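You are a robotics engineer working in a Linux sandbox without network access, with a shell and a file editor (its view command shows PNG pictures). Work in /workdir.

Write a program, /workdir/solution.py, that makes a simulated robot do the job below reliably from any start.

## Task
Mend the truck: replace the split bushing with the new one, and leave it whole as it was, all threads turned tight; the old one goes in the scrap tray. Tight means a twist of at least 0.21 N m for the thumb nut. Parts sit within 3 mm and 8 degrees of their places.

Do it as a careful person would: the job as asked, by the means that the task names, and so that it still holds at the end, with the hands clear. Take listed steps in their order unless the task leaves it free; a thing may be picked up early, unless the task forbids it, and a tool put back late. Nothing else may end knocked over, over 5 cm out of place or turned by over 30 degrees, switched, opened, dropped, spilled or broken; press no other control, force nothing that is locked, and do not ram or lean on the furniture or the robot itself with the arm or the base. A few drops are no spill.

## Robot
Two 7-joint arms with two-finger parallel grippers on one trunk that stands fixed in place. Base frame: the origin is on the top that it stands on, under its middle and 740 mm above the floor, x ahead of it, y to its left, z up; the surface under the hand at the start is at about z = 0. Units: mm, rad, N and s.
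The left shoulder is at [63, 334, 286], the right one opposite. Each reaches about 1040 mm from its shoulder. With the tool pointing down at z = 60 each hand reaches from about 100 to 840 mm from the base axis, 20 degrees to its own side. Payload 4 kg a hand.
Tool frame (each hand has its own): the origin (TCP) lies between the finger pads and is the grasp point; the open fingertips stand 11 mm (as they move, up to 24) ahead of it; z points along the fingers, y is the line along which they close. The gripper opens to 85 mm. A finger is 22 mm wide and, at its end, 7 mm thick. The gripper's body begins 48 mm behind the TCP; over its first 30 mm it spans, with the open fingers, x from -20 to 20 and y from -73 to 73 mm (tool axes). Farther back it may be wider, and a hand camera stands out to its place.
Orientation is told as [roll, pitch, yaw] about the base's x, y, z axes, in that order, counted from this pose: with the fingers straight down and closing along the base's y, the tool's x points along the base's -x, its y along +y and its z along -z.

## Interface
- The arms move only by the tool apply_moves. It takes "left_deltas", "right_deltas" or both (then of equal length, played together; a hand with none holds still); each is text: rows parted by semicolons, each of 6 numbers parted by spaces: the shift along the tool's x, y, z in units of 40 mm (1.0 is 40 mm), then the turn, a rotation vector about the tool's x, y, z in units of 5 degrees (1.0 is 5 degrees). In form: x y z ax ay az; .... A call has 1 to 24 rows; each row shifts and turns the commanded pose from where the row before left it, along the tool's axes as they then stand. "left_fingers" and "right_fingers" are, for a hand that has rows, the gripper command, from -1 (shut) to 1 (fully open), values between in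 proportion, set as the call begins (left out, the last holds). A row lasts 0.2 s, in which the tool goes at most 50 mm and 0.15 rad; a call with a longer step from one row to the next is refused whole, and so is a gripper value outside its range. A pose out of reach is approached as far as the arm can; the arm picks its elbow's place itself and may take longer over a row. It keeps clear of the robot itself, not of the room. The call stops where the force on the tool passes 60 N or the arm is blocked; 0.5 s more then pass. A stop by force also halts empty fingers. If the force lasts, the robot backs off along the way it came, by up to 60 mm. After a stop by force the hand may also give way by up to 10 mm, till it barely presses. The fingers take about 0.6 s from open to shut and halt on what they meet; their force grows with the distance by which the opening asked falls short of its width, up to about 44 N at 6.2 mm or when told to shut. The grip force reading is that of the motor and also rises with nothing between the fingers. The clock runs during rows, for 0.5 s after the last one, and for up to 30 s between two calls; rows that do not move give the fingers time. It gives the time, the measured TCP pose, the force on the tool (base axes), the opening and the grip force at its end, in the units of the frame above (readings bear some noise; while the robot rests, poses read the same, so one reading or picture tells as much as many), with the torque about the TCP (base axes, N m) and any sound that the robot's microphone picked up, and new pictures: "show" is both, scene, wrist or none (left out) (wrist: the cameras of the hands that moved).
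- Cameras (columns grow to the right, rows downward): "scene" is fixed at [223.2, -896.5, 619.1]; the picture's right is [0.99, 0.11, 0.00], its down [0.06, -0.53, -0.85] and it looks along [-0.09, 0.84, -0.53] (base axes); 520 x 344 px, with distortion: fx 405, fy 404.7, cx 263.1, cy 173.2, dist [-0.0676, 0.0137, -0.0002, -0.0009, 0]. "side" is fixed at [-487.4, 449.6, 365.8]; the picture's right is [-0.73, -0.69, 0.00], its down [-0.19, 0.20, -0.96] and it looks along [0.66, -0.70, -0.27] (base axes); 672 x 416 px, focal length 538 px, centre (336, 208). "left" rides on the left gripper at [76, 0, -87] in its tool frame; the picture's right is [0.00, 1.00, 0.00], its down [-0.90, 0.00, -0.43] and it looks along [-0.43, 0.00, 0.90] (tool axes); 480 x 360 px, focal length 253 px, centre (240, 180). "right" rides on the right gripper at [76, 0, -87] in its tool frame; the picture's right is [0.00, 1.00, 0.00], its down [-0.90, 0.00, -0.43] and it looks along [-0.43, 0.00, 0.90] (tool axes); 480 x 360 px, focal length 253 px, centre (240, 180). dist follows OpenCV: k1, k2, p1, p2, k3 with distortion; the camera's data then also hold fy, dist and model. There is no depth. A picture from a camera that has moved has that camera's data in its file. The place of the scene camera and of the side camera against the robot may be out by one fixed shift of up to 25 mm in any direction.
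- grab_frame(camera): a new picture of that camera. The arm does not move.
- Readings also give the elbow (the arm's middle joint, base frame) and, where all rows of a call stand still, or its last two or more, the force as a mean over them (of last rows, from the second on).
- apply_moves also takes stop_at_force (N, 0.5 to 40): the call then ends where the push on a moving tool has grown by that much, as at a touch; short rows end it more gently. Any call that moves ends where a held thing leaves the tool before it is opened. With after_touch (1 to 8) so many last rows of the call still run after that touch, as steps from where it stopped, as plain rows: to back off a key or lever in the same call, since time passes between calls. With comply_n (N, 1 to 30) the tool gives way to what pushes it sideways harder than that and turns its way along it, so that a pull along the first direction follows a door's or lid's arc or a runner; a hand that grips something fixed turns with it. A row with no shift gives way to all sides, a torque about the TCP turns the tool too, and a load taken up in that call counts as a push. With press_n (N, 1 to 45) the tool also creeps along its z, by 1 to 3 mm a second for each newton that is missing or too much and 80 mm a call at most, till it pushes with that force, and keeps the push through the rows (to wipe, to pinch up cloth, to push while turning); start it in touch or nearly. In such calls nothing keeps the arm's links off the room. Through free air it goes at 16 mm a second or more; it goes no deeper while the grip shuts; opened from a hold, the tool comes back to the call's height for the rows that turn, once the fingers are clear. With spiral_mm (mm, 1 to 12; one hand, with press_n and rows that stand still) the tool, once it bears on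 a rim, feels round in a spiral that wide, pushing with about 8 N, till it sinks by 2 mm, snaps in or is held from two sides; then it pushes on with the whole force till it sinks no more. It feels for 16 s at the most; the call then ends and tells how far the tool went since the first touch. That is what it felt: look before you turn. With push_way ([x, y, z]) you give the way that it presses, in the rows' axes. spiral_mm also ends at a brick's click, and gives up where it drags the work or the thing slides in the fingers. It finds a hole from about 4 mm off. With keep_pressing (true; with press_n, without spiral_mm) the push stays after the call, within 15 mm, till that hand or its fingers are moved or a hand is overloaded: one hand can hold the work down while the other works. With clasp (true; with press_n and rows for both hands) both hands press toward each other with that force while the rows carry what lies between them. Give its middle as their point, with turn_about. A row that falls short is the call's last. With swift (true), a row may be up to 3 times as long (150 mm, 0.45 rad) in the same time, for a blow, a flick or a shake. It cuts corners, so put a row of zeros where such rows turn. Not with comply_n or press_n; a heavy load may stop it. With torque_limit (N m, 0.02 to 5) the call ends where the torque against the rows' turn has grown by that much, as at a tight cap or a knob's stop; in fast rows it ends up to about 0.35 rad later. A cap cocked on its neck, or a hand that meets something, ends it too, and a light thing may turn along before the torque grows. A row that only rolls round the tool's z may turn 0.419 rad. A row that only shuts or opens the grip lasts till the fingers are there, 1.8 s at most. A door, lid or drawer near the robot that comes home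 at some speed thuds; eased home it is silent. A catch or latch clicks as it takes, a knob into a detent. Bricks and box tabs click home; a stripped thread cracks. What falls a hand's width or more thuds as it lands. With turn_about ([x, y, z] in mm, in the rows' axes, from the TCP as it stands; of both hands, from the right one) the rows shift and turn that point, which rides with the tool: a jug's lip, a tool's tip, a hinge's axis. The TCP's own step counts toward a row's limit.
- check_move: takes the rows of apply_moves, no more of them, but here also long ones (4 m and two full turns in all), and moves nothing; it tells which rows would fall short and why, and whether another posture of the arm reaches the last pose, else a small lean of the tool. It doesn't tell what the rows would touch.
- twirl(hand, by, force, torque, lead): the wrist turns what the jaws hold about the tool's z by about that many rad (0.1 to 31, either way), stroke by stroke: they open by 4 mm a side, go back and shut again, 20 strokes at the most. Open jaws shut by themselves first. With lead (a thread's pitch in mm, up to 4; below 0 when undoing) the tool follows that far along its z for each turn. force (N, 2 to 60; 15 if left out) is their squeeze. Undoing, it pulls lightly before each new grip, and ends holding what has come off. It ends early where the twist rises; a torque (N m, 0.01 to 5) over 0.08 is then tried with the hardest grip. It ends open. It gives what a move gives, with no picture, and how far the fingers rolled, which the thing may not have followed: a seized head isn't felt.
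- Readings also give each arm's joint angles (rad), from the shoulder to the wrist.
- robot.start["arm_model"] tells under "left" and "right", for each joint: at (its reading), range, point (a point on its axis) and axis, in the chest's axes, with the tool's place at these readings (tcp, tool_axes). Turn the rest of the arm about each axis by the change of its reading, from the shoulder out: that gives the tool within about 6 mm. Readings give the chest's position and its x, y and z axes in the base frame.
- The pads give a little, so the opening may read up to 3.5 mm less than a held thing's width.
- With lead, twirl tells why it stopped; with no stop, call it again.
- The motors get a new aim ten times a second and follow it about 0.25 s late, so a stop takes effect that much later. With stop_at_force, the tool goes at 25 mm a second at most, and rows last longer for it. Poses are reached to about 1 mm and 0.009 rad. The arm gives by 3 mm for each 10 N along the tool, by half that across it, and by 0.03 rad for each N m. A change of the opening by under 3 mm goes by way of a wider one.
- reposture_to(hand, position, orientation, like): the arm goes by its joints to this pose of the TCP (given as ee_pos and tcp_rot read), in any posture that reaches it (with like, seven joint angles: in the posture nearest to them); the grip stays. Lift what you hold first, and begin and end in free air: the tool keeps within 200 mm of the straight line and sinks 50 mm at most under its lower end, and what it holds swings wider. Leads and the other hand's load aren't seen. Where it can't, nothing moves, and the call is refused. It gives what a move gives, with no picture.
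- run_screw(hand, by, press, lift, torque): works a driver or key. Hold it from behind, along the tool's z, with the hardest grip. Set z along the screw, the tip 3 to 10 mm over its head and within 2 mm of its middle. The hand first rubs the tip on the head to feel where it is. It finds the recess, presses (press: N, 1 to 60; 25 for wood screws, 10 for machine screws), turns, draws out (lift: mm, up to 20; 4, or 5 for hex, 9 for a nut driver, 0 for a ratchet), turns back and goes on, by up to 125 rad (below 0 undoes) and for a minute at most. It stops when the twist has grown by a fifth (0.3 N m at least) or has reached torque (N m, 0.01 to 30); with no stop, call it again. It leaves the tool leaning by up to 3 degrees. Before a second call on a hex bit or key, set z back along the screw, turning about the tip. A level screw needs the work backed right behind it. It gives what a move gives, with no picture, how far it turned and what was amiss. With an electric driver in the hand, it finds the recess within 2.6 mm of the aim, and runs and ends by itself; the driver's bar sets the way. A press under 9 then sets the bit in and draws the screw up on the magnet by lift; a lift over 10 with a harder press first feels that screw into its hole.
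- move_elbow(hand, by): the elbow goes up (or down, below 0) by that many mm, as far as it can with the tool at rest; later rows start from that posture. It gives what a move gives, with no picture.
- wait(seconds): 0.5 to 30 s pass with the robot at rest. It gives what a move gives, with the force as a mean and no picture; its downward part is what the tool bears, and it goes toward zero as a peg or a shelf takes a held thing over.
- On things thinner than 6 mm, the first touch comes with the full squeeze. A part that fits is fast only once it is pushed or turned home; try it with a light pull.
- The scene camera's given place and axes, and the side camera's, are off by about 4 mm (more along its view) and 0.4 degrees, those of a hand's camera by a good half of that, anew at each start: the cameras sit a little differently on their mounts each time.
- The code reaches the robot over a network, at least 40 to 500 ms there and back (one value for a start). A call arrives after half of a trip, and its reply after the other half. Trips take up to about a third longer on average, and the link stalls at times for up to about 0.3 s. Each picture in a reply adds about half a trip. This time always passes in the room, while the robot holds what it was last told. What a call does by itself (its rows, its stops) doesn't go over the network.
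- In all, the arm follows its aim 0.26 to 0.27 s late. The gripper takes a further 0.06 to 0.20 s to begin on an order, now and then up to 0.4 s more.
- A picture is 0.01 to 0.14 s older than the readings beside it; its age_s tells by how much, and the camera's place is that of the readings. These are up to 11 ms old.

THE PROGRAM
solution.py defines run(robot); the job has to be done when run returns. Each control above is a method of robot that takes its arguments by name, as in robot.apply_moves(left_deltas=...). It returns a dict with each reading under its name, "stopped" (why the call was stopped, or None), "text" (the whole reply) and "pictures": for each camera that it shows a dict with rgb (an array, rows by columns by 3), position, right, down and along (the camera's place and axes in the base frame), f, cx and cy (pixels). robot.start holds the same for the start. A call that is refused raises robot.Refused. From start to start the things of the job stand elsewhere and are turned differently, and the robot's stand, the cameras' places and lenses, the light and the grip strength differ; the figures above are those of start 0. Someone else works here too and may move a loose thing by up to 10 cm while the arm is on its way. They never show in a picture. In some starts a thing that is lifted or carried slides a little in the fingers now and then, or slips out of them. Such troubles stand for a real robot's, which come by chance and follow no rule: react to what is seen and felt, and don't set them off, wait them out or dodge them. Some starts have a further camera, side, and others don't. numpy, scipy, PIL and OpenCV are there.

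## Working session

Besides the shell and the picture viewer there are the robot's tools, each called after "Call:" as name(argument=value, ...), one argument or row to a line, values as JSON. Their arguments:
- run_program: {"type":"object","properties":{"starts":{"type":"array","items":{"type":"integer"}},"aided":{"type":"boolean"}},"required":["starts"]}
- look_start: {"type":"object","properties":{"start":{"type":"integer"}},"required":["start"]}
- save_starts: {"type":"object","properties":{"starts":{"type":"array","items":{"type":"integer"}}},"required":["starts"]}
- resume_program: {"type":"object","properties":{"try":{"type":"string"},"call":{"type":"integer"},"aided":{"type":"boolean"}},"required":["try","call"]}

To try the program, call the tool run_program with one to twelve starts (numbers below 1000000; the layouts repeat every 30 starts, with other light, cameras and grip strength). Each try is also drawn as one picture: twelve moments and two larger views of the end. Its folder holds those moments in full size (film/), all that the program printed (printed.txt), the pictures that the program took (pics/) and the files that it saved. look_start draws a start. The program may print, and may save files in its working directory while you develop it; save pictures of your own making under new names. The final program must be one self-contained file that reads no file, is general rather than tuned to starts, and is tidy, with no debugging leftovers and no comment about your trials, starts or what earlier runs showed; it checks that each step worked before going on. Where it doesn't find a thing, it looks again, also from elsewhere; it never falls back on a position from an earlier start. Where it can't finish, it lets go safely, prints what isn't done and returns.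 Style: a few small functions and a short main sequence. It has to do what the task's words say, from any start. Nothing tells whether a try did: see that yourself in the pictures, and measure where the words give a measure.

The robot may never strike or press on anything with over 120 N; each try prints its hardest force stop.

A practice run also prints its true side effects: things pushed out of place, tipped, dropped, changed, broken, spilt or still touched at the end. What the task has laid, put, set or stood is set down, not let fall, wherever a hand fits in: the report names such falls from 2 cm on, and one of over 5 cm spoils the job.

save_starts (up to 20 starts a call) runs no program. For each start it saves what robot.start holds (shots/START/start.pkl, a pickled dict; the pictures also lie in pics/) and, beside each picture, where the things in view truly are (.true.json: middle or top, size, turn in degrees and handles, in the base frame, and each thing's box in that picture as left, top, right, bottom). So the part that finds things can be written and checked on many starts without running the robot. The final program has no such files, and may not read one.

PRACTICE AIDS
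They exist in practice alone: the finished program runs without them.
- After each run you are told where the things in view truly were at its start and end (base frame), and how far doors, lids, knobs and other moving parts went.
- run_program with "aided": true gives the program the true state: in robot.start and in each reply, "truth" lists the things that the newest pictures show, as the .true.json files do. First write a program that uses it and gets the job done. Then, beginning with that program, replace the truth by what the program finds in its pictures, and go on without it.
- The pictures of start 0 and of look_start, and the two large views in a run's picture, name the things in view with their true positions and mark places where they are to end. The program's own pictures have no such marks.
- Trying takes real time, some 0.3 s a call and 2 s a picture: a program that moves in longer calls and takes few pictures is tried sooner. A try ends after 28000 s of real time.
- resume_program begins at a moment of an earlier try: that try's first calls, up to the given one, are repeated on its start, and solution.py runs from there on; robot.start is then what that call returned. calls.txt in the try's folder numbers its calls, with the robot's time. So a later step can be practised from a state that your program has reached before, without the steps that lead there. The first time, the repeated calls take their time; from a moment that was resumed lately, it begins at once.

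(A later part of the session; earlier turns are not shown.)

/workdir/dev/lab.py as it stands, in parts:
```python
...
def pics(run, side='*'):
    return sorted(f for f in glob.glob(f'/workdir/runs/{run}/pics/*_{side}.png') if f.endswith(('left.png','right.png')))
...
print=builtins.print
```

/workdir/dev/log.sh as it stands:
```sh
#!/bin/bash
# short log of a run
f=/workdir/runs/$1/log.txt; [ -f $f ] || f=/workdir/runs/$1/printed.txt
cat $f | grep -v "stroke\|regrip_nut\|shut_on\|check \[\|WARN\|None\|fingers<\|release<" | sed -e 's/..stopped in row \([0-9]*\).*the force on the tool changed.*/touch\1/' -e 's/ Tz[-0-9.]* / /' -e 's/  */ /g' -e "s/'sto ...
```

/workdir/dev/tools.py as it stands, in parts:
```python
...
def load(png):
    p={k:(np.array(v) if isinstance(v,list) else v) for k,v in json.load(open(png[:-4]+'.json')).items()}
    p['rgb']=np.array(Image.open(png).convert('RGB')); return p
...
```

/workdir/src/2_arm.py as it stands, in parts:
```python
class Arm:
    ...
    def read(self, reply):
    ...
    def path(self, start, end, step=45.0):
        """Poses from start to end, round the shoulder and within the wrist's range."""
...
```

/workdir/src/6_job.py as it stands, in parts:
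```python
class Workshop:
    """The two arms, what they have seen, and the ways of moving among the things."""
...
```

```bash
cd /workdir && for r in runs/01[5-9]* runs/020*; do f=$r/log.txt; [ -f $f ] || f=$r/printed.txt; n=$(grep -c "slipped" $f); [ $n -gt 0 ] && { echo "#### $r"; grep -n -B2 -A6 "slipped" $f | grep -v "check \[" | cut -c1-210 | sed -e 's/ sw[-0-9]* j\[[^]]*\]//' ; }; done | head -150
```

```text
#### runs/016_start82
95-       chosen of 250, cost 24
96- 178.4 travel<park          l  3 [ 140.6 -149.5  230. ] e[0.7 0.5 0.8] y-140.9 t0.2 F[ 0.2  0.6 -0.4] Tz-0.01 w0.1 sw-19 
97:the thumb nut has slipped out of the fingers
98- 179.5 travel<unscrew       l 24 [ 140.5 -149.6  229.8] e[0.9 0.4 0.4] y-140.9 t0.1 F[ 0.3  0.  -0.6] Tz-0.02 w0.1 sw-19 ['stopped in row 1 (left hand): the held thing left the tool; the commanded pose is no
99- 185.3 travel<unscrew       l 24 [ 140.2 -149.9  230. ] e[0.5 0.1 0.5] y20.5 t0.1 F[ 0.3  0.9 -0.5] Tz-0.04 w0.1 sw7 
100- 187.5 travel<unscrew       l  6 [ 140.5 -150.   229.5] e[ 0.8  0.  -0.1] y-20.9 t0.3 F[ 0.1 -0.2  0.2] Tz0.04 w0.1 sw12 
101- 189.1 travel<unscrew       l  3 [ 139.9 -149.3  155.3] e[0.4 0.8 0.3] y-20.8 t0.2 F[-0.3  0.3  0. ] Tz-0.01 w0.1 sw12 
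102- 190.7 fingers<regrip_nut   l  1 [ 139.9 -149.   155.1] e[0.3 0.8 0. ] y-20.8 t0.1 F[-0.7 -0.3  0.5] Tz0.01 w40.0 sw13 
103- 191.8 roll<regrip_nut      l  1 [ 139.8 -149.1  155.1] e[0.2 0.7 0. ] y-20.8 t0.1 F[0.7 0.  0.6] Tz-0.04 w40.0 sw11 
#### runs/018_start36
167- 204.5 fingers<shut_on      r  1 [ 276.5 -359.4   88.2] e[-0.5 -0.1  0.9] y-134.9 t5.2 F[ 0.5 -0.8  1. ] Tz-0.01 w23.0  
168- 206.5 pick<take            r  9 [ 277.2 -359.2  103.9] e[  0.2   0.1 -29. ] y-134.8 t4.7 F[ 0.3 -0.2  0.9] Tz-0.04 w9.7 H[ 1.5 -0.2 35.9]t3 ['stops so far: 1, the hard
169:the cone bushing has slipped out of the fingers
171- 207.6 travel<orbit         r  4 [ 277.1 -359.3  105.8] e[ -0.1  -0.1 -94.2] y-134.9 t4.5 F[-0.1  0.1 -5.5] Tz-0.16 w9.7  ['stops so far: 2, the hardest at 73 N', 'stop
172- 208.5 travel<orbit         r  4 [ 277.2 -359.4  107.1] e[  0.   -0.2 -92.9] y-135.0 t4.3 F[ 0.5  1.3 -2.8] Tz-0.03 w9.7  ['stops so far: 3, the hardest at 73 N', 'stop
173- 209.5 travel<orbit         r  4 [ 276.9 -359.9  108.1] e[ -0.3  -0.7 -91.9] y-135.0 t4.3 F[-0.6  2.   0.3] Tz0.05 w9.7  ['stops so far: 4, the hardest at 73 N', 'stopp
174-the right hand does not get to [ 277. -359.  200.]
#### runs/018_start37
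375- 546.6 feel<thread          r  7 [ 277.6 -359.7   96.2] e[ 0.1  0.2 11.4] y45.6 t4.7 F[-3.1  1.9  2.7] Tz0.0 w19.5 H[-0.3  0.1 28.3]t2 ["stopped in row 2 (right hand): t
376- 547.9 feel<thread          r  7 [ 277.2 -359.2   97.9] e[-0.4  0.5 13.1] y45.5 t4.6 F[-2.9  1.5  0.8] Tz-0.14 w9.7 H[-1.   0.2 29.9]t3 ["stopped in row 2 (right hand): 
377:the cone bushing has slipped out of the fingers
379- 549.4 travel<orbit         r  4 [ 277.3 -359.1   99. ] e[   0.1    0.1 -101. ] y45.6 t4.7 F[-0.4  0.7 -1.1] Tz-0.13 w9.7  ['stops so far: 1, the hardest at 68 N', 'stop
380- 550.6 travel<orbit         r  4 [ 277.2 -359.3  100.8] e[  0.   -0.1 -99.2] y45.7 t4.7 F[-0.3  0.9  1.6] Tz0.02 w9.7  ['stops so far: 2, the hardest at 76 N', 'stopped 
381- 551.8 travel<orbit         r  4 [ 277.1 -359.2  101.3] e[ -0.1   0.  -98.7] y45.7 t4.8 F[-0.4  0.3 -3.7] Tz0.09 w9.7  ['stops so far: 3, the hardest at 76 N', 'stopped 
382-the right hand does not get to [ 277. -359.  200.]
#### runs/018_start50
369- 519.0 fingers<shut_on      l  1 [  17.4 -181.5   31.5] e[-1.  -0.5  0.5] y-180.0 t0.2 F[ 0.6  0.  -0.1] Tz0.02 w28.9  
370- 521.0 pick<take            l  6 [  17.8 -182.4   57. ] e[-0.6 -1.4  1. ] y-180.0 t0.1 F[ 0.3 -0.6 -0.1] Tz0.0 w15.3 H[ 3.1  9.6 45. ]t45 
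371:the thumb nut has slipped out of the fingers
373- 522.4 travel<orbit         l  5 [  17.2 -183.9   58.8] e[  -1.    -2.5 -141.2] y180.0 t0.3 F[-0.5 -0.5  2.3] Tz0.02 w0.0  ['stopped in row 1 (left hand): the held thi
374- 524.2 travel<orbit         l  5 [  20.2 -181.2  198.9] e[ 2.   0.2 -1.1] y-179.9 t0.3 F[-0.5 -0.6  0.8] Tz0.02 w0.0  
375- 526.3 travel<orbit         l  6 [  19.8 -181.5  198.4] e[ 0.6  0.9 -1.6] y-139.6 t0.3 F[0.3 0.5 0. ] Tz-0.03 w0.0  
376-       look new[140, -150, 48]y-134t1 hanger[165, -150, 66]y-90t2 cone[140, -150, 67]y150t2 washer[140, -150, 76]y-81t2 nut[20, -182, 8]y149t0 split[118, 172, 12]y-80t0
377-       find thumb nut: 0.89 [  19.9 -182.2   -2.2] [0. 0. 0.] [0.67]
#### runs/019_start36
99- 162.2 fingers<release      r  1 [ 275.6 -360.2  169.4] e[-0.4  0.4  0.5] y-68.1 t0.2 F[ 0.4  0.3 -0.5] Tz-0.02 w42.5  
100- 163.6 release<travel       r  4 [ 276.3 -360.   228.7] e[ 0.3  0.6 -0.2] y-68.1 t0.2 F[0.2 0.7 0.5] Tz0.01 w42.5  
101:!! Trying again: the thumb nut has slipped out of the fingers.
102- 169.4 travel<unscrew       r  0 [ 276.  -360.5  229.1] e[-0.1 -0.1  0.2] y-68.0 t0.4 F[-0.3  0.2 -0.6] Tz0.05 w42.5  
103- 174.8 travel<unscrew       r 24 [ 275.9 -360.4  228.7] e[ 0.1  0.2 -0.2] y93.3 t0.2 F[0.5 0.9 0.1] Tz0.01 w42.5  
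104- 176.6 travel<unscrew       r  6 [ 276.  -360.5  228.3] e[ 0.2  0.1 -0.5] y52.0 t0.2 F[ 0.2 -0.8  0.3] Tz0.01 w42.5  
105- 177.7 travel<unscrew       r  3 [ 276.2 -361.   154.9] e[ 0.4 -0.4 -0.1] y52.0 t0.3 F[-0.3  0.3  0.5] Tz0.01 w42.5  
106- 178.5 fingers<regrip_nut   r  1 [ 276.2 -361.1  155. ] e[ 0.3 -0.4  0. ] y52.0 t0.2 F[-0.1  0.9  0.6] Tz0.0 w42.5  
107- 179.3 roll<regrip_nut      r  1 [ 276.2 -361.1  155. ] e[ 0.3 -0.4  0. ] y52.0 t0.2 F[-0.7 -0.3 -0.3] Tz0.01 w42.5  
#### runs/020_start39
502- 508.2 fingers<release      r  1 [ 318.6 -529.4  118.6] e[ 0.  -0.1  0. ] y41.1 t57.2 F[-0.1 -0.5  0.2] Tz-0.03 w42.3  
503- 509.7 release<travel       r  4 [ 318.1 -529.8  178.2] e[-0.5 -0.5 -0.4] y41.1 t57.2 F[-0.4 -0.2 -0.6] Tz-0.06 w42.3  
504:!! FAILED the thumb nut has slipped out of the fingers
505- 510.8 withdraw             l  2 [250.6 138.  388.1] e[ 0.6 -0.1  0. ] y-0.0 t0.1 F[-0.3 -0.2  0.2] Tz0.02 w85.4  
506- 512.1 withdraw             r  3 [ 318.  -530.5  240.7] e[-0.5 -1.1  0.7] y41.1 t57.1 F[0.3 0.6 0.6] Tz0.01 w42.3  
507-== thick washer
509-       chosen, cost 10, clash 0 0 top 240
510- 514.9 travel<hover_over    r  0 [ 318.2 -530.   240.3] e[-0.1 -0.2  0.1] y41.0 t57.4 F[0.3 0.6 0.6] Tz0.0 w42.3  
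--
519- 531.2 fingers<release      r  1 [ 276.9 -359.4  131.7] e[0. 0. 0.] y45.0 t4.9 F[-0.4  0.3 -0.5] Tz-0.02 w42.2  
520- 532.7 release<slide        r  4 [ 277.1 -359.   192.2] e[0.2 0.4 0.5] y45.0 t4.9 F[-0.3 -0.1  0.4] Tz-0.02 w42.2  
521:!! Trying again: the thick washer has slipped out of the fingers.
523-       chosen, cost 28, clash 0 0 top 192
524- 538.2 travel<hover_over    r 23 [ 277.  -358.9  192.7] e[0.3 0.5 0.8] y-134.7 t4.9 F[-0.1  0.8  0.4] Tz-0.01 w42.2  
525- 539.3 travel<hover_over    r  2 [ 277.1 -358.7  158.7] e[0.4 0.7 0.4] y-134.8 t5.0 F[-0.3 -0.1 -0.9] Tz-0.02 w42.2  
526- 540.2 fingers<hover_over   r  1 [ 277.2 -358.8  158.7] e[0.4 0.4 0.3] y-134.8 t4.9 F[ 0.5 -0.5  0.2] Tz-0.03 w42.2  
527- 541.5 pick<take            r  3 [ 276.6 -359.5  132.4] e[-0.1 -0.1  0.1] y-134.8 t5.0 F[ 0.4  0.3 -0.8] Tz-0.03 w42.2  
--
582- 607.4 fingers<release      r  1 [ 285.5 -169.3  148.7] e[-0.1  0.  -0.1] y-120.0 t30.0 F[-0.1  0.2 -0.2] Tz0.01 w41.5  
583- 608.9 release<travel       r  4 [ 285.2 -169.4  208.9] e[-0.4 -0.1  0.1] y-120.0 t29.9 F[-0.1 -0.2  0.3] Tz0.01 w41.5  
584:!! FAILED the cone bushing has slipped out of the fingers
585- 610.0 withdraw             l  2 [250.6 138.  388.1] e[ 0.4 -0.1  0. ] y-0.0 t0.1 F[-0.5  0.8 -0.1] Tz-0.02 w85.4  
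586- 611.1 withdraw             r  2 [ 285.7 -169.5  239.7] e[ 0.2 -0.2 -0.3] y-120.0 t29.9 F[-0.5  0.1 -0.8] Tz0.02 w41.5  
587- 612.2 withdraw             l  2 [250.6 138.1 388.1] e[0.3 0.1 0. ] y-0.0 t0.1 F[-0.2 -0.2 -0.2] Tz-0.04 w85.4  
588- 613.3 withdraw             r  2 [ 285.8 -169.5  239.5] e[ 0.3 -0.1 -0.5] y-120.0 t30.0 F[-0.8  0.1  0.1] Tz0.01 w41.5  
```

```bash
cd /workdir && cat runs/020_start39/printed.txt; sed -n '490,503p;510,520p;570,584p' runs/020_start39/log.txt | cut -c1-260 | sed -e 's/ sw[-0-9]* j\[[^]]*\]//'; grep "look " runs/020_start39/log.txt | tail -3; ls runs/020_start39 runs/020_start39/film
```

```text
Trying again: the new bushing does not stay where it was seen.
Trying again: the new bushing does not stay where it was seen.
Trying again: the new bushing does not stay where it was seen.
Trying again: the new bushing does not stay where it was seen.
Trying again: the new bushing does not stay where it was seen.
Trying again: the new bushing does not stay where it was seen.
Trying again: the new bushing does not stay where it was seen.
Trying again: the new bushing does not stay where it was seen.
FAILED the new bushing could not be put in its place
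FAILED the thumb nut has slipped out of the fingers
Trying again: the thick washer has slipped out of the fingers.
FAILED the cone bushing has slipped out of the fingers
 490.8 slide<sound          r 13 [ 289.5 -500.9   24.6] e[-0.2  0.   3.9] y180.0 t30.0 F[0.1 0.1 0.6] Tz0.0 w42.9  ["stopped in row 13 (right hand): the force on the tool changed by as much as was asked; the commanded pose n
 491.9 slide<sound          r  2 [ 289.5 -500.9   24.6] e[-0.  -0.   3.9] y180.0 t30.0 F[-0.3 -0.6  0.4] Tz-0.02 w42.9  ["stopped in row 2 (right hand): the force on the tool changed by as much as was asked; the commanded po
       level -0.2 -> -0.1
 493.6 pick<tumble          r  5 [ 289.6 -500.    38.7] e[-0.1  0.9 -0.4] y180.0 t30.0 F[ 0.1  0.1 -0.3] Tz0.0 w42.9  
 494.7 pick<tumble          r  2 [ 290.  -501.3   39.6] e[ 0.3 -0.4  0.5] y180.0 t30.0 F[ 1.2 -0.1  0.2] Tz0.02 w42.9  
 496.0 pick<tumble          r  3 [ 289.8 -500.6   33. ] e[ 0.1  0.3 -0.1] y-180.0 t30.1 F[0.4 0.1 0.4] Tz0.05 w42.9  
 497.6 fingers<shut_on      r  1 [ 289.9 -500.6   33.1] e[0.2 0.2 0. ] y180.0 t30.0 F[-1.  -0.5 -0.1] Tz0.0 w28.8  
 499.7 slide<pick           r  7 [ 289.8 -501.3   58.4] e[ 0.4 -0.3  0.3] y180.0 t30.0 F[-0.3  0.5 -0.6] Tz0.01 w28.8 H[ 3.4  0.7 27.4]t0 
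       check [ 321.8 -527.4   26.9] [ 180.  -60. -150.] every row is in reach
       chosen, cost 66, clash 0 0 top 122
 502.3 travel<park          r  3 [ 289.9 -500.6  122. ] e[0.4 0.5 0.1] y180.0 t30.0 F[ 0.3  0.4 -0.4] Tz0.0 w28.5 H[ 3.1  0.4 27.1]t4 
 507.0 travel<park          r 21 [ 318.6 -529.3  118.6] e[-3.2 -1.9 -3.3] y41.1 t57.2 F[0.2 0.  0.2] Tz0.06 w20.2 H[-57.4 -10.8 113.6]t0 ['stopped in row 20 (right hand): the held thing left the tool; the commanded pose is 
 508.2 fingers<release      r  1 [ 318.6 -529.4  118.6] e[ 0.  -0.1  0. ] y41.1 t57.2 F[-0.1 -0.5  0.2] Tz-0.03 w42.3  
 509.7 release<travel       r  4 [ 318.1 -529.8  178.2] e[-0.5 -0.5 -0.4] y41.1 t57.2 F[-0.4 -0.2 -0.6] Tz-0.06 w42.3  
 514.9 travel<hover_over    r  0 [ 318.2 -530.   240.3] e[-0.1 -0.2  0.1] y41.0 t57.4 F[0.3 0.6 0.6] Tz0.0 w42.3  
 517.2 travel<hover_over    r  8 [ 277.8 -360.2  241.3] e[ 1.1 -0.8  1.1] y45.3 t5.0 F[-0.5 -0.2 -0.3] Tz0.02 w42.3  
 519.9 travel<hover_over    r  0 [ 276.8 -359.9  240.8] e[-0.3 -0.3  0.3] y45.2 t5.1 F[ 0.3 -0.1 -0.4] Tz-0.01 w42.3  
 521.2 travel<hover_over    r  3 [ 275.6 -359.7  158.9] e[-1.1 -0.3  0.6] y45.3 t5.2 F[ 0.1 -0.1  0.3] Tz0.04 w42.3  
 522.1 fingers<hover_over   r  1 [ 275.6 -359.8  159. ] e[-0.8 -0.3  0.5] y45.3 t5.1 F[-1.  -0.1  0.8] Tz0.01 w42.3  
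 523.4 pick<take            r  3 [ 276.4 -359.6  133. ] e[-0.3 -0.2  0.7] y45.3 t5.2 F[ 0.1 -0.1  0.7] Tz-0.02 w42.3  
 526.1 pick<take            r 10 [ 277.5 -359.1   97.9] e[ 0.8  0.3 -0.4] y45.3 t5.2 F[ 0.1  0.  -0.1] Tz0.01 w42.3  
 527.4 fingers<shut_on      r  1 [ 277.2 -359.2   98. ] e[ 0.2  0.1 -0.2] y45.0 t4.9 F[0.5 0.1 0. ] Tz-0.01 w26.6  
 529.9 slide<pick           r  8 [ 276.9 -359.4  131.7] e[-0.2 -0.1 -0.1] y45.0 t4.9 F[ 0.3  0.6 -0.3] Tz-0.01 w17.5 H[-2.2  0.3 54.7]t3 ['stopped in row 8 (right hand): the held thing left the tool; the commanded pose is now
 531.2 fingers<release      r  1 [ 276.9 -359.4  131.7] e[0. 0. 0.] y45.0 t4.9 F[-0.4  0.3 -0.5] Tz-0.02 w42.2  
 532.7 release<slide        r  4 [ 277.1 -359.   192.2] e[0.2 0.4 0.5] y45.0 t4.9 F[-0.3 -0.1  0.4] Tz-0.02 w42.2  
       find cone bushing: [(1.0)] [ 280.  -181.5   -1.4] [0. 0. 0.] [[0.92], [0.59], [0.59], 0.36]
 591.3 sound<pick           r  3 [ 285.9 -171.5   59.9] e[-0.1 -0.4 -0.1] y-120.0 t30.0 F[-0.2  0.4 -0.2] Tz0.02 w42.6  
 594.1 slide<sound          r 11 [ 286.3 -170.4   24.7] e[0.4 0.7 4. ] y-120.0 t29.9 F[-0.2  0.7  0.1] Tz0.0 w42.6  ["stopped in row 11 (right hand): the force on the tool changed by as much as was asked; the commanded pose n
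 595.3 slide<sound          r  3 [ 286.2 -170.7   24.7] e[-0.  -0.5  4. ] y-120.1 t30.0 F[0.2 0.  0.1] Tz0.01 w42.6  ["stopped in row 2 (right hand): the force on the tool changed by as much as was asked; the commanded pose n
       level -1.4 -> 0.0
 596.8 pick<tumble          r  4 [ 286.6 -170.2   33.2] e[-0.2 -0.3 -0.2] y-120.2 t30.0 F[-0.7 -0.5  0.6] Tz0.01 w42.6  
 598.1 pick<tumble          r  3 [ 286.4 -170.    27.9] e[-0.4 -0.1  0.5] y-120.0 t30.0 F[-0.3  0.  -1. ] Tz-0.01 w42.6  
 600.1 fingers<shut_on      r  1 [ 286.8 -169.9   28. ] e[0.2 0.  0.4] y-120.2 t30.0 F[-0.4 -1.   0.1] Tz0.01 w22.2  
 602.2 slide<pick           r  7 [ 286.5 -169.8   52.9] e[-0.   0.4  0.3] y-120.0 t30.0 F[ 0.  -0.5  0.3] Tz0.02 w22.2 H[ 1.7 -0.1 24.3]t0 
       check [171.  -39.1  24.1] [180. -60. 120.] every row is in reach
       chosen, cost 88, clash 0 0 top 149
 606.3 travel<park          r  4 [ 285.6 -169.3  148.8] e[-0.9  0.8 -0.3] y-120.0 t30.0 F[-0.3  0.1  0.3] Tz0.02 w15.5 H[ 61.9   2.5 129.2]t0 ['stopped in row 4 (right hand): the held thing left the tool; the commanded pose 
 607.4 fingers<release      r  1 [ 285.5 -169.3  148.7] e[-0.1  0.  -0.1] y-120.0 t30.0 F[-0.1  0.2 -0.2] Tz0.01 w41.5  
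 608.9 release<travel       r  4 [ 285.2 -169.4  208.9] e[-0.4 -0.1  0.1] y-120.0 t29.9 F[-0.1 -0.2  0.3] Tz0.01 w41.5  
!! FAILED the cone bushing has slipped out of the fingers
       look new[463, -339, 12]y-150t90 hanger[293, -343, 66]y-44t3 cone[276, -361, 67]y-44t3 washer[479, -440, 3]y-35t0 nut[262, -559, 8]y-162t0 split[276, -361, 48]y-45t1
       look new[463, -339, 12]y-150t90 hanger[293, -343, 66]y-44t3 cone[281, -180, 6]y-29t0 washer[479, -440, 3]y-35t0 nut[262, -559, 8]y-162t0 split[276, -361, 48]y-45t1
       look new[463, -339, 12]y-150t90 hanger[293, -343, 66]y-44t3 cone[281, -180, 6]y-29t0 washer[479, -440, 3]y-35t0 nut[262, -559, 8]y-162t0 split[276, -361, 48]y-45t1
runs/020_start39:
bench.png
calls.txt
film
film.png
log.txt
looks.jsonl
pics
printed.txt
solution.py

runs/020_start39/film:
00_0s.png
01_23s.png
02_52s.png
03_89s.png
04_116s.png
05_148s.png
06_184s.png
07_229s.png
08_286s.png
09_399s.png
10_500s.png
11_613s.png
```

```bash
cd /workdir && grep -h "look \|find \|==\|!!\|level" runs/020_start39/log.txt | sed -e 's/hanger.*cone/cone/' -e 's/split.*//' | cut -c1-200 | sed -n '22,130p'
```

```text
       find new bushing: [(0.83)] [ 466.3 -345.5   13.7] [-120.   90.    0.] [0.43, 0.45, 0.44, 0.45]
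       look new[463, -339, 12]y-150t90 cone[276, -361, 67]y-45t0 washer[276, -361, 76]y-45t0 nut[276, -361, 87]y-45t0 
       look new[463, -339, 12]y-150t90 cone[276, -361, 67]y-45t0 washer[276, -361, 76]y-45t0 nut[276, -361, 87]y-45t0 
       look new[463, -339, 12]y-150t90 cone[276, -361, 67]y-45t0 washer[276, -361, 76]y-45t0 nut[276, -361, 87]y-45t0 
       look new[463, -339, 12]y-150t90 cone[276, -361, 67]y-45t0 washer[276, -361, 76]y-45t0 nut[276, -361, 87]y-45t0 
       look new[463, -339, 12]y-150t90 cone[276, -361, 67]y-45t0 washer[276, -361, 76]y-45t0 nut[276, -361, 87]y-45t0 
       find new bushing: [(0.62), (0.6), (0.77), (0.76), (0.71)] [ 466.3 -345.2   12. ] [-119.9   90.     0. ] [[0.49], [0.48], [0.48], [0.49], 0.42, 0.39, 0.45, 0.46, [0.5], [0.5]]
== righting
       look new[463, -339, 12]y-150t90 cone[276, -361, 67]y-45t0 washer[276, -361, 76]y-45t0 nut[276, -361, 87]y-45t0 
       find new bushing: [(0.63)] [ 466.9 -346.3   -1.6] [0. 0. 0.] [[0.63], 0.36]
       look new[463, -339, 12]y-150t90 cone[276, -361, 67]y-45t0 washer[276, -361, 76]y-45t0 nut[276, -361, 87]y-45t0 
       find new bushing: [(0.86)] [ 466.4 -346.4   12.9] [-119.8   90.     0. ] [0.29, 0.28, 0.4, 0.41]
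       look new[463, -339, 12]y-150t90 cone[276, -361, 67]y-45t0 washer[276, -361, 76]y-45t0 nut[276, -361, 87]y-45t0 
       find new bushing: [(0.72)] [ 466.4 -344.8   -3.2] [0. 0. 0.] [[0.65], 0.4]
       look new[463, -339, 12]y-150t90 cone[276, -361, 67]y-45t0 washer[276, -361, 76]y-45t0 nut[276, -361, 87]y-45t0 
       find new bushing: [(0.82)] [ 466.1 -346.4   13.6] [-120.4   90.     0. ] [0.36, 0.33, 0.4, 0.4]
       look new[463, -339, 12]y-150t90 cone[276, -361, 67]y-45t0 washer[276, -361, 76]y-45t0 nut[276, -361, 87]y-45t0 
       find new bushing: [(0.68)] [ 466.9 -345.8   -1.9] [0. 0. 0.] [[0.61], 0.35]
!! Trying again: the new bushing does not stay where it was seen.
       look new[463, -339, 12]y-150t90 cone[276, -361, 67]y-45t0 washer[276, -361, 76]y-45t0 nut[276, -361, 87]y-45t0 
       find new bushing: [(0.86)] [ 466.4 -346.8   13.6] [-119.4   90.     0. ] [0.29, 0.27, 0.4, 0.45]
       look new[463, -339, 12]y-150t90 cone[276, -361, 67]y-45t0 washer[276, -361, 76]y-45t0 nut[276, -361, 87]y-45t0 
       find new bushing: [(0.69)] [ 466.9 -346.2   -1.7] [0. 0. 0.] [[0.65], 0.38]
       look new[463, -339, 12]y-150t90 cone[276, -361, 67]y-45t0 washer[276, -361, 76]y-45t0 nut[276, -361, 87]y-45t0 
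       find new bushing: [(0.83)] [ 466.3 -346.4   13.5] [-119.3   90.     0. ] [0.3, 0.29, 0.43, 0.45]
       look new[463, -339, 12]y-150t90 cone[276, -361, 67]y-45t0 washer[276, -361, 76]y-45t0 nut[276, -361, 87]y-45t0 
       find new bushing: [(0.68)] [ 467.1 -346.6   -1.3] [0. 0. 0.] [[0.63], 0.35]
       look new[463, -339, 12]y-150t90 cone[276, -361, 67]y-45t0 washer[276, -361, 76]y-45t0 nut[276, -361, 87]y-45t0 
       find new bushing: [(0.83)] [ 466.6 -346.4   13.4] [-120.   90.    0.] [0.31, 0.27, 0.41, 0.44]
       look new[463, -339, 12]y-150t90 cone[276, -361, 67]y-45t0 washer[276, -361, 76]y-45t0 nut[276, -361, 87]y-45t0 
       find new bushing: [(0.7)] [ 466.2 -344.8   -3.3] [0. 0. 0.] [[0.65], 0.43]
!! Trying again: the new bushing does not stay where it was seen.
       look new[463, -339, 12]y-150t90 cone[276, -361, 67]y-45t0 washer[276, -361, 76]y-45t0 nut[276, -361, 87]y-45t0 
       find new bushing: [(0.86)] [ 466.4 -346.8   13.2] [-120.3   90.     0. ] [0.33, 0.3, 0.4, 0.46]
       look new[463, -339, 12]y-150t90 cone[276, -361, 67]y-45t0 washer[276, -361, 76]y-45t0 nut[276, -361, 87]y-45t0 
       find new bushing: [(0.65)] [ 466.3 -345.3   -2.7] [0. 0. 0.] [[0.67], 0.39]
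       look new[463, -339, 12]y-150t90 cone[276, -361, 67]y-45t0 washer[276, -361, 76]y-45t0 nut[276, -361, 87]y-45t0 
       find new bushing: [(0.87)] [ 466.5 -346.3   13.3] [-119.8   90.     0. ] [0.29, 0.26, 0.39, 0.43]
       look new[463, -339, 12]y-150t90 cone[276, -361, 67]y-45t0 washer[276, -361, 76]y-45t0 nut[276, -361, 87]y-45t0 
       find new bushing: [(0.64)] [ 467.  -346.8   -1.1] [0. 0. 0.] [[0.62], 0.41]
       look new[463, -339, 12]y-150t90 cone[276, -361, 67]y-45t0 washer[276, -361, 76]y-45t0 nut[276, -361, 87]y-45t0 
       find new bushing: [(0.87)] [ 466.3 -346.2   12.8] [-120.   90.    0.] [0.28, 0.28, 0.39, 0.43]
       look new[463, -339, 12]y-150t90 cone[276, -361, 67]y-45t0 washer[276, -361, 76]y-45t0 nut[276, -361, 87]y-45t0 
       find new bushing: [(0.7)] [ 466.9 -346.1   -1.8] [0. 0. 0.] [[0.61], 0.38]
!! Trying again: the new bushing does not stay where it was seen.
       look new[463, -339, 12]y-150t90 cone[276, -361, 67]y-45t0 washer[276, -361, 76]y-45t0 nut[276, -361, 87]y-45t0 
       find new bushing: [(0.84)] [ 466.5 -346.5   13.2] [-119.4   90.     0. ] [0.32, 0.31, 0.4, 0.42]
       look new[463, -339, 12]y-150t90 cone[276, -361, 67]y-45t0 washer[276, -361, 76]y-45t0 nut[276, -361, 87]y-45t0 
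       find new bushing: [(0.65)] [ 466.6 -345.7   -2. ] [0. 0. 0.] [[0.63], 0.39]
       look new[463, -339, 12]y-150t90 cone[276, -361, 67]y-45t0 washer[276, -361, 76]y-45t0 nut[276, -361, 87]y-45t0 
       find new bushing: [(0.84)] [ 466.6 -346.3   12.8] [-119.7   90.     0. ] [0.31, 0.28, 0.42, 0.43]
       look new[463, -339, 12]y-150t90 cone[276, -361, 67]y-45t0 washer[276, -361, 76]y-45t0 nut[276, -361, 87]y-45t0 
       find new bushing: [(0.65)] [ 466.9 -346.    -1.8] [0. 0. 0.] [[0.64], 0.41]
       look new[463, -339, 12]y-150t90 cone[276, -361, 67]y-45t0 washer[276, -361, 76]y-45t0 nut[276, -361, 87]y-45t0 
       find new bushing: [(0.85)] [ 466.3 -346.7   13.3] [-119.5   90.     0. ] [0.29, 0.27, 0.36, 0.43]
       look new[463, -339, 12]y-150t90 cone[276, -361, 67]y-45t0 washer[276, -361, 76]y-45t0 nut[276, -361, 87]y-45t0 
       find new bushing: [(0.72)] [ 466.4 -345.3   -2.5] [0. 0. 0.] [[0.65], 0.41]
!! Trying again: the new bushing does not stay where it was seen.
       look new[463, -339, 12]y-150t90 cone[276, -361, 67]y-45t0 washer[276, -361, 76]y-45t0 nut[276, -361, 87]y-45t0 
       find new bushing: [(0.85)] [ 466.3 -346.6   13.5] [-119.3   90.     0. ] [0.29, 0.26, 0.34, 0.42]
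       look new[463, -339, 12]y-150t90 cone[276, -361, 67]y-45t0 washer[276, -361, 76]y-45t0 nut[276, -361, 87]y-45t0 
       find new bushing: [(0.69)] [ 467.2 -346.5   -1. ] [0. 0. 0.] [[0.64], 0.39]
       look new[463, -339, 12]y-150t90 cone[276, -361, 67]y-45t0 washer[276, -361, 76]y-45t0 nut[276, -361, 87]y-45t0 
       find new bushing: [(0.83)] [ 466.3 -346.5   13.3] [-119.7   90.     0. ] [0.3, 0.28, 0.42, 0.42]
       look new[463, -339, 12]y-150t90 cone[276, -361, 67]y-45t0 washer[276, -361, 76]y-45t0 nut[276, -361, 87]y-45t0 
       find new bushing: [(0.68)] [ 466.9 -346.1   -1.6] [0. 0. 0.] [[0.65], 0.38]
       look new[463, -339, 12]y-150t90 cone[276, -361, 67]y-45t0 washer[276, -361, 76]y-45t0 nut[276, -361, 87]y-45t0 
       find new bushing: [(0.8)] [ 466.3 -346.4   13.5] [-119.3   90.     0. ] [0.35, 0.31, 0.45, [0.5]]
       look new[463, -339, 12]y-150t90 cone[276, -361, 67]y-45t0 washer[276, -361, 76]y-45t0 nut[276, -361, 87]y-45t0 
       find new bushing: [(0.68)] [ 466.3 -345.    -3.2] [0. 0. 0.] [[0.62], 0.37]
!! Trying again: the new bushing does not stay where it was seen.
       look new[463, -339, 12]y-150t90 cone[276, -361, 67]y-45t0 washer[276, -361, 76]y-45t0 nut[276, -361, 87]y-45t0 
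       find new bushing: [(0.85)] [ 466.4 -346.1   13. ] [-119.7   90.     0. ] [0.31, 0.3, 0.39, 0.44]
       look new[463, -339, 12]y-150t90 cone[276, -361, 67]y-45t0 washer[276, -361, 76]y-45t0 nut[276, -361, 87]y-45t0 
       find new bushing: [(0.62)] [ 467.1 -346.6   -1.2] [0. 0. 0.] [[0.62], 0.37]
       look new[463, -339, 12]y-150t90 cone[276, -361, 67]y-45t0 washer[276, -361, 76]y-45t0 nut[276, -361, 87]y-45t0 
       find new bushing: [(0.81)] [ 466.4 -346.6   13.3] [-119.5   90.     0. ] [0.33, 0.27, 0.41, 0.46]
       look new[463, -339, 12]y-150t90 cone[276, -361, 67]y-45t0 washer[276, -361, 76]y-45t0 nut[276, -361, 87]y-45t0 
       find new bushing: [(0.66)] [ 466.7 -345.8   -2.2] [0. 0. 0.] [[0.62], 0.39]
       look new[463, -339, 12]y-150t90 cone[276, -361, 67]y-45t0 washer[276, -361, 76]y-45t0 nut[276, -361, 87]y-45t0 
       find new bushing: [(0.85)] [ 466.5 -346.5   13.6] [-119.8   90.     0. ] [0.29, 0.26, 0.39, 0.43]
       look new[463, -339, 12]y-150t90 cone[276, -361, 67]y-45t0 washer[276, -361, 76]y-45t0 nut[276, -361, 87]y-45t0 
       find new bushing: [(0.67)] [ 466.3 -345.5   -2.4] [0. 0. 0.] [[0.64], 0.37]
!! Trying again: the new bushing does not stay where it was seen.
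       look new[463, -339, 12]y-150t90 cone[276, -361, 67]y-45t0 washer[276, -361, 76]y-45t0 nut[276, -361, 87]y-45t0 
       find new bushing: [(0.84)] [ 466.5 -346.8   13.9] [-120.8   90.     0. ] [0.27, 0.29, 0.37, 0.44]
       look new[463, -339, 12]y-150t90 cone[276, -361, 67]y-45t0 washer[276, -361, 76]y-45t0 nut[276, -361, 87]y-45t0 
       find new bushing: [(0.72)] [ 466.2 -345.    -3.1] [0. 0. 0.] [[0.64], 0.37]
       look new[463, -339, 12]y-150t90 cone[276, -361, 67]y-45t0 washer[276, -361, 76]y-45t0 nut[276, -361, 87]y-45t0 
       find new bushing: [(0.84)] [ 466.2 -346.1   13. ] [-119.6   90.     0. ] [0.32, 0.28, 0.39, 0.37]
       look new[463, -339, 12]y-150t90 cone[276, -361, 67]y-45t0 washer[276, -361, 76]y-45t0 nut[276, -361, 87]y-45t0 
       find new bushing: [(0.67)] [ 466.4 -345.7   -2.4] [0. 0. 0.] [[0.61], 0.35]
       look new[463, -339, 12]y-150t90 cone[276, -361, 67]y-45t0 washer[276, -361, 76]y-45t0 nut[276, -361, 87]y-45t0 
       find new bushing: [(0.81)] [ 466.4 -346.6   13.4] [-119.9   90.     0. ] [0.31, 0.29, 0.39, 0.44]
       look new[463, -339, 12]y-150t90 cone[276, -361, 67]y-45t0 washer[276, -361, 76]y-45t0 nut[276, -361, 87]y-45t0 
       find new bushing: [(0.68)] [ 466.5 -345.6   -2.3] [0. 0. 0.] [[0.62], 0.37]
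!! Trying again: the new bushing does not stay where it was seen.
       look new[463, -339, 12]y-150t90 cone[276, -361, 67]y-45t0 washer[276, -361, 76]y-45t0 nut[276, -361, 87]y-45t0 
       find new bushing: [(0.82)] [ 466.6 -346.4   13.1] [-120.4   90.     0. ] [0.35, 0.31, 0.38, 0.46]
       look new[463, -339, 12]y-150t90 cone[276, -361, 67]y-45t0 washer[276, -361, 76]y-45t0 nut[276, -361, 87]y-45t0 
       find new bushing: [(0.63)] [ 466.6 -345.6   -2.5] [0. 0. 0.] [[0.65], 0.41]
       look new[463, -339, 12]y-150t90 cone[276, -361, 67]y-45t0 washer[276, -361, 76]y-45t0 nut[276, -361, 87]y-45t0 
       find new bushing: [(0.84)] [ 466.5 -346.3   13.2] [-120.   90.    0.] [0.3, 0.26, 0.35, 0.42]
       look new[463, -339, 12]y-150t90 cone[276, -361, 67]y-45t0 washer[276, -361, 76]y-45t0 nut[276, -361, 87]y-45t0 
       find new bushing: [(0.65)] [ 467.  -346.3   -1.4] [0. 0. 0.] [[0.62], 0.37]
       look new[463, -339, 12]y-150t90 cone[276, -361, 67]y-45t0 washer[276, -361, 76]y-45t0 nut[276, -361, 87]y-45t0 
       find new bushing: [(0.87)] [ 466.5 -346.7   13.5] [-120.1   90.     0. ] [0.29, 0.28, 0.41, 0.42]
       look new[463, -339, 12]y-150t90 cone[276, -361, 67]y-45t0 washer[276, -361, 76]y-45t0 nut[276, -361, 87]y-45t0 
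       find new bushing: [(0.66)] [ 466.3 -345.    -3.1] [0. 0. 0.] [[0.64], 0.37]
```

```bash
cd /workdir && cat dev/ds.py | head -60; cat > dev/d2.py <<'E'
exec(open('/workdir/dev/lab.py').read())
class FR:
    def __init__(s):
        import pickle
        s.start=pickle.load(open(sorted(glob.glob('/workdir/shots/*/start.pkl'))[0],'rb'))
W=Workshop(FR())
PART={p.name:p for p in W.parts}
def records(run):
    L=[json.loads(l) for l in open(f'/workdir/runs/{run}/looks.jsonl')]
    P=pics(run)
    P=[p for p in P if not os.path.basename(p).startswith('000_')] if len(P)>len(L) else P
    assert len(P)==len(L),(run,len(P),len(L))
    for f,l in zip(P,L):
        l['file']=f; l['T']={t['name']:t for t in l['truth']}
    return L
E
python -c "
exec(open('dev/d2.py').read())
for r in ('020_start39','020_start42','020_start58'):
    L=records(r); print(r,len(L))
    print(L[30]['T'].keys()); print(L[30]['T'].get('new bushing'))
    last=None
    for i,l in enumerate(L):
        s=[(k,[round(x) for x in t['centre']],t['tilt']) for k,t in l['T'].items() if k in PART and t['tilt']>20]
        if s!=last: print(i,s)
        last=s
"
```

```text
exec(open('/workdir/dev/lab.py').read())
import re
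def records(run):
    """(file, kind, name, truth dict, last H, camera error, line) for every picture of an older run"""
    lines=open(f'/workdir/runs/{run}/printed.txt').read().split('\n')
    F=[f for f in pics(run) if '000_' not in f]
    out=[]; k=-1; H=None; err={'left':STILL,'right':STILL}; side=None; truth={}
    for l in lines:
        m=re.search(r'H\[([^\]]*)\]t([-0-9.]*)',l)
        if m: H=(np.array(m[1].split(),float),float(m[2]))
        if l.strip().startswith('look'):
            k+=1
            truth={a:(np.array(b.split(','),float),float(c),float(d)) for a,b,c,d in re.findall(r'(\w+)\[([^\]]*)\]y([-0-9]*)t([-0-9.]*)',l)}
            side='left' if F[k].endswith('left.png') else 'right'
        if l.strip().startswith('truck ['):
            a=re.findall(r'\[([^\]]*)\]',l)
            err[side]=err[side]+np.r_[np.array(a[2].split(),float),np.array(a[3].split(),float)*DEG]
        m=re.match(r'\s*(grip|find) (thumb nut|thick washer|cone bushing|split bushing|new bushing|wheel hanger)',l)
        if m: out.append(dict(file=F[k],kind=m[1],name=m[2],truth=truth,H=H,err=err[side],line=l.strip()))
    return out
class R: start={f'{s}_{k}':v for s in('left','right') for k,v in dict(ee_pos=[400,0,300],width=85,elbow=[0,0,0],tcp_rot=[0,0,0],ft_force=[0,0,0],torque=[0,0,0],**{'joint angles':[0]*7}).items()}
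W=Workshop(R)
PART={p.name:p for p in W.parts}
RUNS=sorted(os.path.basename(d) for d in glob.glob('/workdir/runs/01[68]_*'))
020_start39 71
dict_keys(['new bushing', 'wheel hanger', 'cone bushing', 'thick washer', 'thumb nut', 'split bushing', 'truck scrap', 'leaflet', 'peg board', 'sun stick'])
{'name': 'new bushing', 'centre': [463.0, -339.0, 12.0], 'size': [25.0, 24.0, 15.0], 'yaw': -150.0, 'tilt': 90, 'foot_top_z': [0.0, 24.0]}
0 []
13 [('new bushing', [463, -339, 12], 90)]
020_start42 30Traceback (most recent call last):
  File "<string>", line 5, in <module>
    print(L[30]['T'].keys()); print(L[30]['T'].get('new bushing'))
          ~^^^^
IndexError: list index out of range
```

```bash
cd /workdir && python -c "
exec(open('dev/d2.py').read())
for r in ('020_start42','020_start58'):
    L=records(r); print(r,len(L))
    last=None
    for i,l in enumerate(L):
        s=[(k,[round(x) for x in t['centre']],t['tilt']) for k,t in l['T'].items() if k in PART and t['tilt']>20]
        if s!=last: print(i,s)
        last=s
"; cat runs/020_start58/printed.txt; bash dev/log.sh 020_start58 | sed -n '/== new/,$p' | sed -e 's/hanger.*cone/cone/' -e 's/split.*//' | cut -c1-150 | head -70
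```

```text
020_start42 30
0 []
16 [('thumb nut', [402, -643, 14], 90)]
020_start58 18
0 []
FAILED something beside the new bushing is in the fingers' way
FAILED something beside the thumb nut is in the fingers' way
FAILED the fingers have missed the cone bushing
== new bushing
 chosen, cost 147, clash 0 138 top 280
 50.1 travel<hover_over l 4 [ 140.3 -149.5 281. ] e[0.7 0.7 1.2] y-35.5 t0.2 F[ 0.4 0.4 -0.3] w85.0 
 55.5 travel<hover_over l 24 [ 35. -150.9 279.5] e[-0.3 -0.7 -0.3] y150.0 t30.0 F[ 0.2 -0.3 0.2] w85.0 
 57.3 travel<hover_over l 6 [ 35.9 -149.5 83.7] e[ 0.6 0.7 -0.5] y149.9 t30.0 F[0.5 0.2 0.7] w85.0 
 look new[26, -144, 8]y157t0 cone[140, -150, 67]y-90t0 washer[140, -150, 76]y-90t0 nut[140, -150, 87]y-90t0 
 find new bushing: [(0.98)] [ 25.9 -144.4 0.3] [0. 0. 0.] [[0.71], [0.54]]
 59.9 sound<pick l 3 [ 36.1 -150.3 61.1] e[-0.2 0.1 -0.6] y149.9 t30.0 F[ 0.4 0.3 -0.3] w42.0 
 61.7 slide<sound l 12 [ 35.6 -151.2 47.9] e[-0.8 -0.9 27.2] y150.0 t29.6 F[-0.2 -0.6 -0.9] w42.0 touch6
 62.7 slide<sound l 8 [ 35.7 -151.2 47.9] e[ 0.2 0.2 27.2] y150.0 t29.5 F[ 0.7 0.7 -0.5] w42.0 touch2
 level 0.3 -> 23.2
!! FAILED something beside the new bushing is in the fingers' way
 66.4 withdraw l 4 [ 37.2 -151.3 239.4] e[ 1.1 -0.1 -0.6] y149.9 t29.9 F[ 0.4 -0.1 -0.1] w42.0 
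 67.4 withdraw r 2 [ 416.2 -468.6 351.9] e[-0.5 0. 1.1] y0.3 t0.1 F[ 0. 0.8 -0.4] w85.2 
== thumb nut
 68.4 travel<unscrew l 2 [ 37.2 -151.7 270.1] e[ 0.8 -0.5 0.3] y150.1 t30.0 F[-0.7 -1. 0. ] w42.0 
 73.4 travel<unscrew l 22 [ 141. -150.7 269.7] e[ 1.3 -0.3 -0.1] y-20.6 t0.2 F[-0.2 0.2 0.6] w42.0 
 74.8 travel<unscrew l 4 [ 139.8 -150.5 155. ] e[ 0.1 -0.1 -0. ] y-20.5 t0.2 F[-0.6 -0.5 0.2] w42.0 
 166.9 unscrew<take l 5 [ 140.1 -149.7 117.6] e[ 0.5 0.7 -5.2] y-139.9 t0.3 F[ 1.1 -0.2 0.1] w29.5 touch4
 178.5 unscrew<take l 5 [ 140.6 -149.7 118.7] e[ 0.7 0.2 -4.9] y-140.3 t0.2 F[ 1.1 -1. 1.2] w30.1 touch3
 190.8 unscrew<take l 5 [ 139.2 -150. 124.6] e[-1.1 -0.1 0.1] y-140.7 t0.1 F[-0.3 0.3 -0.8] w28.7 
 192.2 unscrew<take l 4 [ 139.9 -150.6 138.9] e[-0. -0.7 0.4] y-140.7 t0.2 F[0.4 0.1 0. ] w28.7 H[-0.2 0.3 21.9]t0 
 chosen, cost 45, clash 0 0 top 169
 194.0 travel<park l 2 [ 140. -149.5 168.1] e[ 0.1 0.6 -0.5] y-140.7 t0.3 F[-0.4 0.7 -0.4] w28.7 H[-0.4 0.3 22.1]t0 
 196.3 travel<park l 0 [ 139.9 -149.8 168.8] e[-0.1 0.1 0.3] y-140.6 t0.3 F[ 1.2 0.2 -0.7] w28.7 H[-0.1 0.1 21.8]t0 
 198.4 travel<park l 7 [ 280.4 -320.5 168.4] e[ 0.4 -0.5 -0.2] y-120.0 t0.3 F[0.3 0. 0.6] w28.7 H[-0.7 -0.1 21.4]t0 
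 199.8 travel<park l 4 [ 280.6 -319.8 66.1] e[0.6 0.2 0.2] y-120.0 t0.2 F[ 0.2 0.2 -0.1] w28.7 H[-0.4 -0.4 22.1]t0 
 200.8 set_down<park l 2 [ 280.7 -320.1 60.9] e[ 0.7 -0.1 -0. ] y-120.0 t0.2 F[ 0.1 0.3 -0.8] w28.7 H[-0.2 -0.6 21.9]t0 
 203.6 slide<set_down l 11 [ 279.7 -320.2 30. ] e[-0.5 -0.3 7.1] y-120.0 t0.2 F[0.2 0.8 0.8] w28.7 H[-0.5 0.7 22. ]t0 touch11
 204.6 slide<set_down l 3 [ 279.7 -320.3 30. ] e[-0.1 -0.3 7.1] y-120.0 t0.2 F[1. 0.1 0.1] w28.7 H[-0.4 0.7 22. ]t0 touch2
 look new[26, -144, 8]y157t0 cone[140, -150, 68]y-89t3 washer[140, -150, 77]y-88t3 nut[280, -321, 8]y169t0 
 find thumb nut: [(0.93)] [ 279.4 -320.7 0.4] [0. 0. 0.] [[0.82], [0.67]]
 chosen, cost 147, clash 0 128 top 169
 209.1 travel<hover_over l 3 [ 280.4 -319.4 169. ] e[0.5 0.6 0.4] y-120.0 t0.2 F[-0.6 -0.4 -0.1] w41.6 
 214.6 travel<hover_over l 24 [ 271.1 -320.9 280.5] e[ 0.7 -0.3 -0.1] y43.6 t21.9 F[-0.4 -0.2 0.4] w41.6 
 217.2 travel<hover_over l 10 [ 268.7 -315. 332.5] e[-0.6 -0.2 -1.1] y-29.9 t30.0 F[ 0.4 0.4 -0.8] w41.6 
 219.2 travel<hover_over l 7 [ 268.2 -315. 92.4] e[-0.9 -0.3 -1.2] y-29.8 t30.1 F[-0.5 0. -0.5] w41.6 
 look new[26, -144, 8]y157t0 cone[140, -150, 68]y-89t3 washer[140, -150, 77]y-88t3 nut[280, -321, 8]y169t0 
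 find thumb nut: [(0.78)] [ 277.7 -320.1 1.3] [0. 0. 0.] [[0.67], [0.48]]
 221.4 sound<pick l 3 [ 267.3 -314.1 68.2] e[-0. 0. -0.3] y-29.8 t30.0 F[-0.3 -0.4 -0.2] w41.6 
 222.7 slide<sound l 13 [ 267.2 -314.5 62.2] e[-0. -0.3 41.5] y-29.7 t29.9 F[ 1. -0.2 0.3] w41.6 touch4
 224.0 slide<sound l 12 [ 266.8 -315. 59.9] e[-0.7 -0.4 39.2] y-29.6 t29.6 F[ 0.3 -0.7 0.4] w41.6 touch3
 225.2 slide<sound l 11 [ 267.1 -315.1 57.5] e[ 0.2 0.1 36.8] y-29.6 t29.5 F[ 0.4 -0.3 1.4] w41.6 touch3
 226.3 slide<sound l 11 [ 267.2 -314.5 56.6] e[-0. 0.7 35.9] y-29.6 t29.4 F[ 0.1 -0.5 2.7] w41.6 touch3
 level 1.3 -> 31.9
!! FAILED something beside the thumb nut is in the fingers' way
 229.9 withdraw l 4 [ 265.7 -313.9 240.7] e[-1.5 0.6 0.7] y-29.9 t29.9 F[ 0.2 0.6 -1.1] w41.6 
 230.9 withdraw r 2 [ 416.4 -468.7 352.8] e[-0.2 -0.1 0.9] y0.3 t0.1 F[0.5 0. 0.1] w85.2 
== thick washer
 chosen, cost 2, clash 0 0 top 240
 233.0 travel<hover_over l 7 [ 138. -148.4 238.4] e[-1.7 2. -1.8] y-0.1 t0.6 F[-0.8 0.8 1. ] w41.6 
 235.3 travel<hover_over l 0 [ 138.8 -149.5 239.7] e[-0.4 0.3 0. ] y-0.3 t0.3 F[-0.9 0.1 0.7] w41.6 
 236.5 travel<hover_over l 3 [ 139.3 -151.3 157. ] e[-0.4 -0.9 -0.4] y-0.3 t0.2 F[0.2 0.6 0.1] w41.6 
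 238.5 pick<take l 3 [ 139.5 -150.6 131.8] e[-0.2 -0.2 0.4] y-0.3 t0.1 F[-0.1 -1.3 0.5] w41.6 
 241.1 pick<take l 10 [ 140.3 -150.2 97.7] e[0.6 0.2 0.3] y0.2 t0.2 F[-0.4 0.6 0. ] w41.6 
 244.5 slide<pick l 8 [ 140.3 -149.9 131.2] e[0.5 0.3 0.1] y0.1 t0.0 F[ 0.7 0.3 -0.1] w26.9 H[ 0.3 -0.1 20.2]t2 
 chosen, cost 52, clash 0 0 top 161
 246.1 travel<park l 2 [ 140.2 -149.9 161.7] e[0.2 0.2 0.6] y0.1 t0.0 F[ 0.5 0.3 -0.4] w26.9 H[ 0.2 -0.1 20.7]t2 
 248.5 travel<park l 9 [180.5 40.5 161.3] e[ 0.2 -0. 0.2] y60.1 t0.2 F[-0.1 0.2 -0.1] w26.9 H[ 0.6 0.2 20.3]t3 
 249.9 travel<park l 4 [179.7 40.6 59.3] e[-0.6 0.1 0.1] y60.1 t0.1 F[-0.6 -0.2 -0.5] w26.9 H[ 0.3 -0.6 20.3]t3 
 250.8 set_down<park l 2 [179.8 40.3 54.9] e[-0.5 -0.2 0.7] y60.0 t0.1 F[-0.6 -0.4 0.4] w26.9 H[ 0.1 -0.3 20.9]t3 
 253.4 slide<set_down l 11 [180.4 40.1 24. ] e[ 0.4 -0.3 7.6] y60.0 t0.1 F[-0.2 -0.2 0.1] w26.9 H[ 0.2 0.3 21. ]t1 touch10
 254.4 slide<set_down l 3 [180.4 39.9 24. ] e[ 0.1 -0.1 7.6] y60.0 t0.2 F[ 0.2 -0.4 -0.2] w26.9 H[ 0.1 0.4 21. ]t1 touch2
 look new[26, -144, 8]y157t0 cone[140, -150, 67]y-92t3 washer[180, 40, 3]y-32t0 nut[280, -321, 8]y169t0 
 find thick washer: [(0.96)] [180.4 40. -2.1] [0. 0. 0.] [[0.89], [0.76]]
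== cone bushing
 chosen, cost 3, clash 0 0 top 146
 258.5 travel<hover_over l 3 [180.8 40.3 145.7] e[ 0.4 0.1 -0.4] y60.0 t0.3 F[-0.3 -0.5 0. ] w41.9 
 260.9 travel<hover_over l 9 [ 139.5 -150.8 144.8] e[-0.2 -0.4 -1.3] y-0.4 t0.3 F[ 0. 1. -0.4] w41.9 
 263.0 pick<take l 3 [ 139.2 -149.9 119.4] e[-0.5 0.5 -0.7] y-0.3 t0.3 F[0.5 0.7 0.1] w41.9 
```

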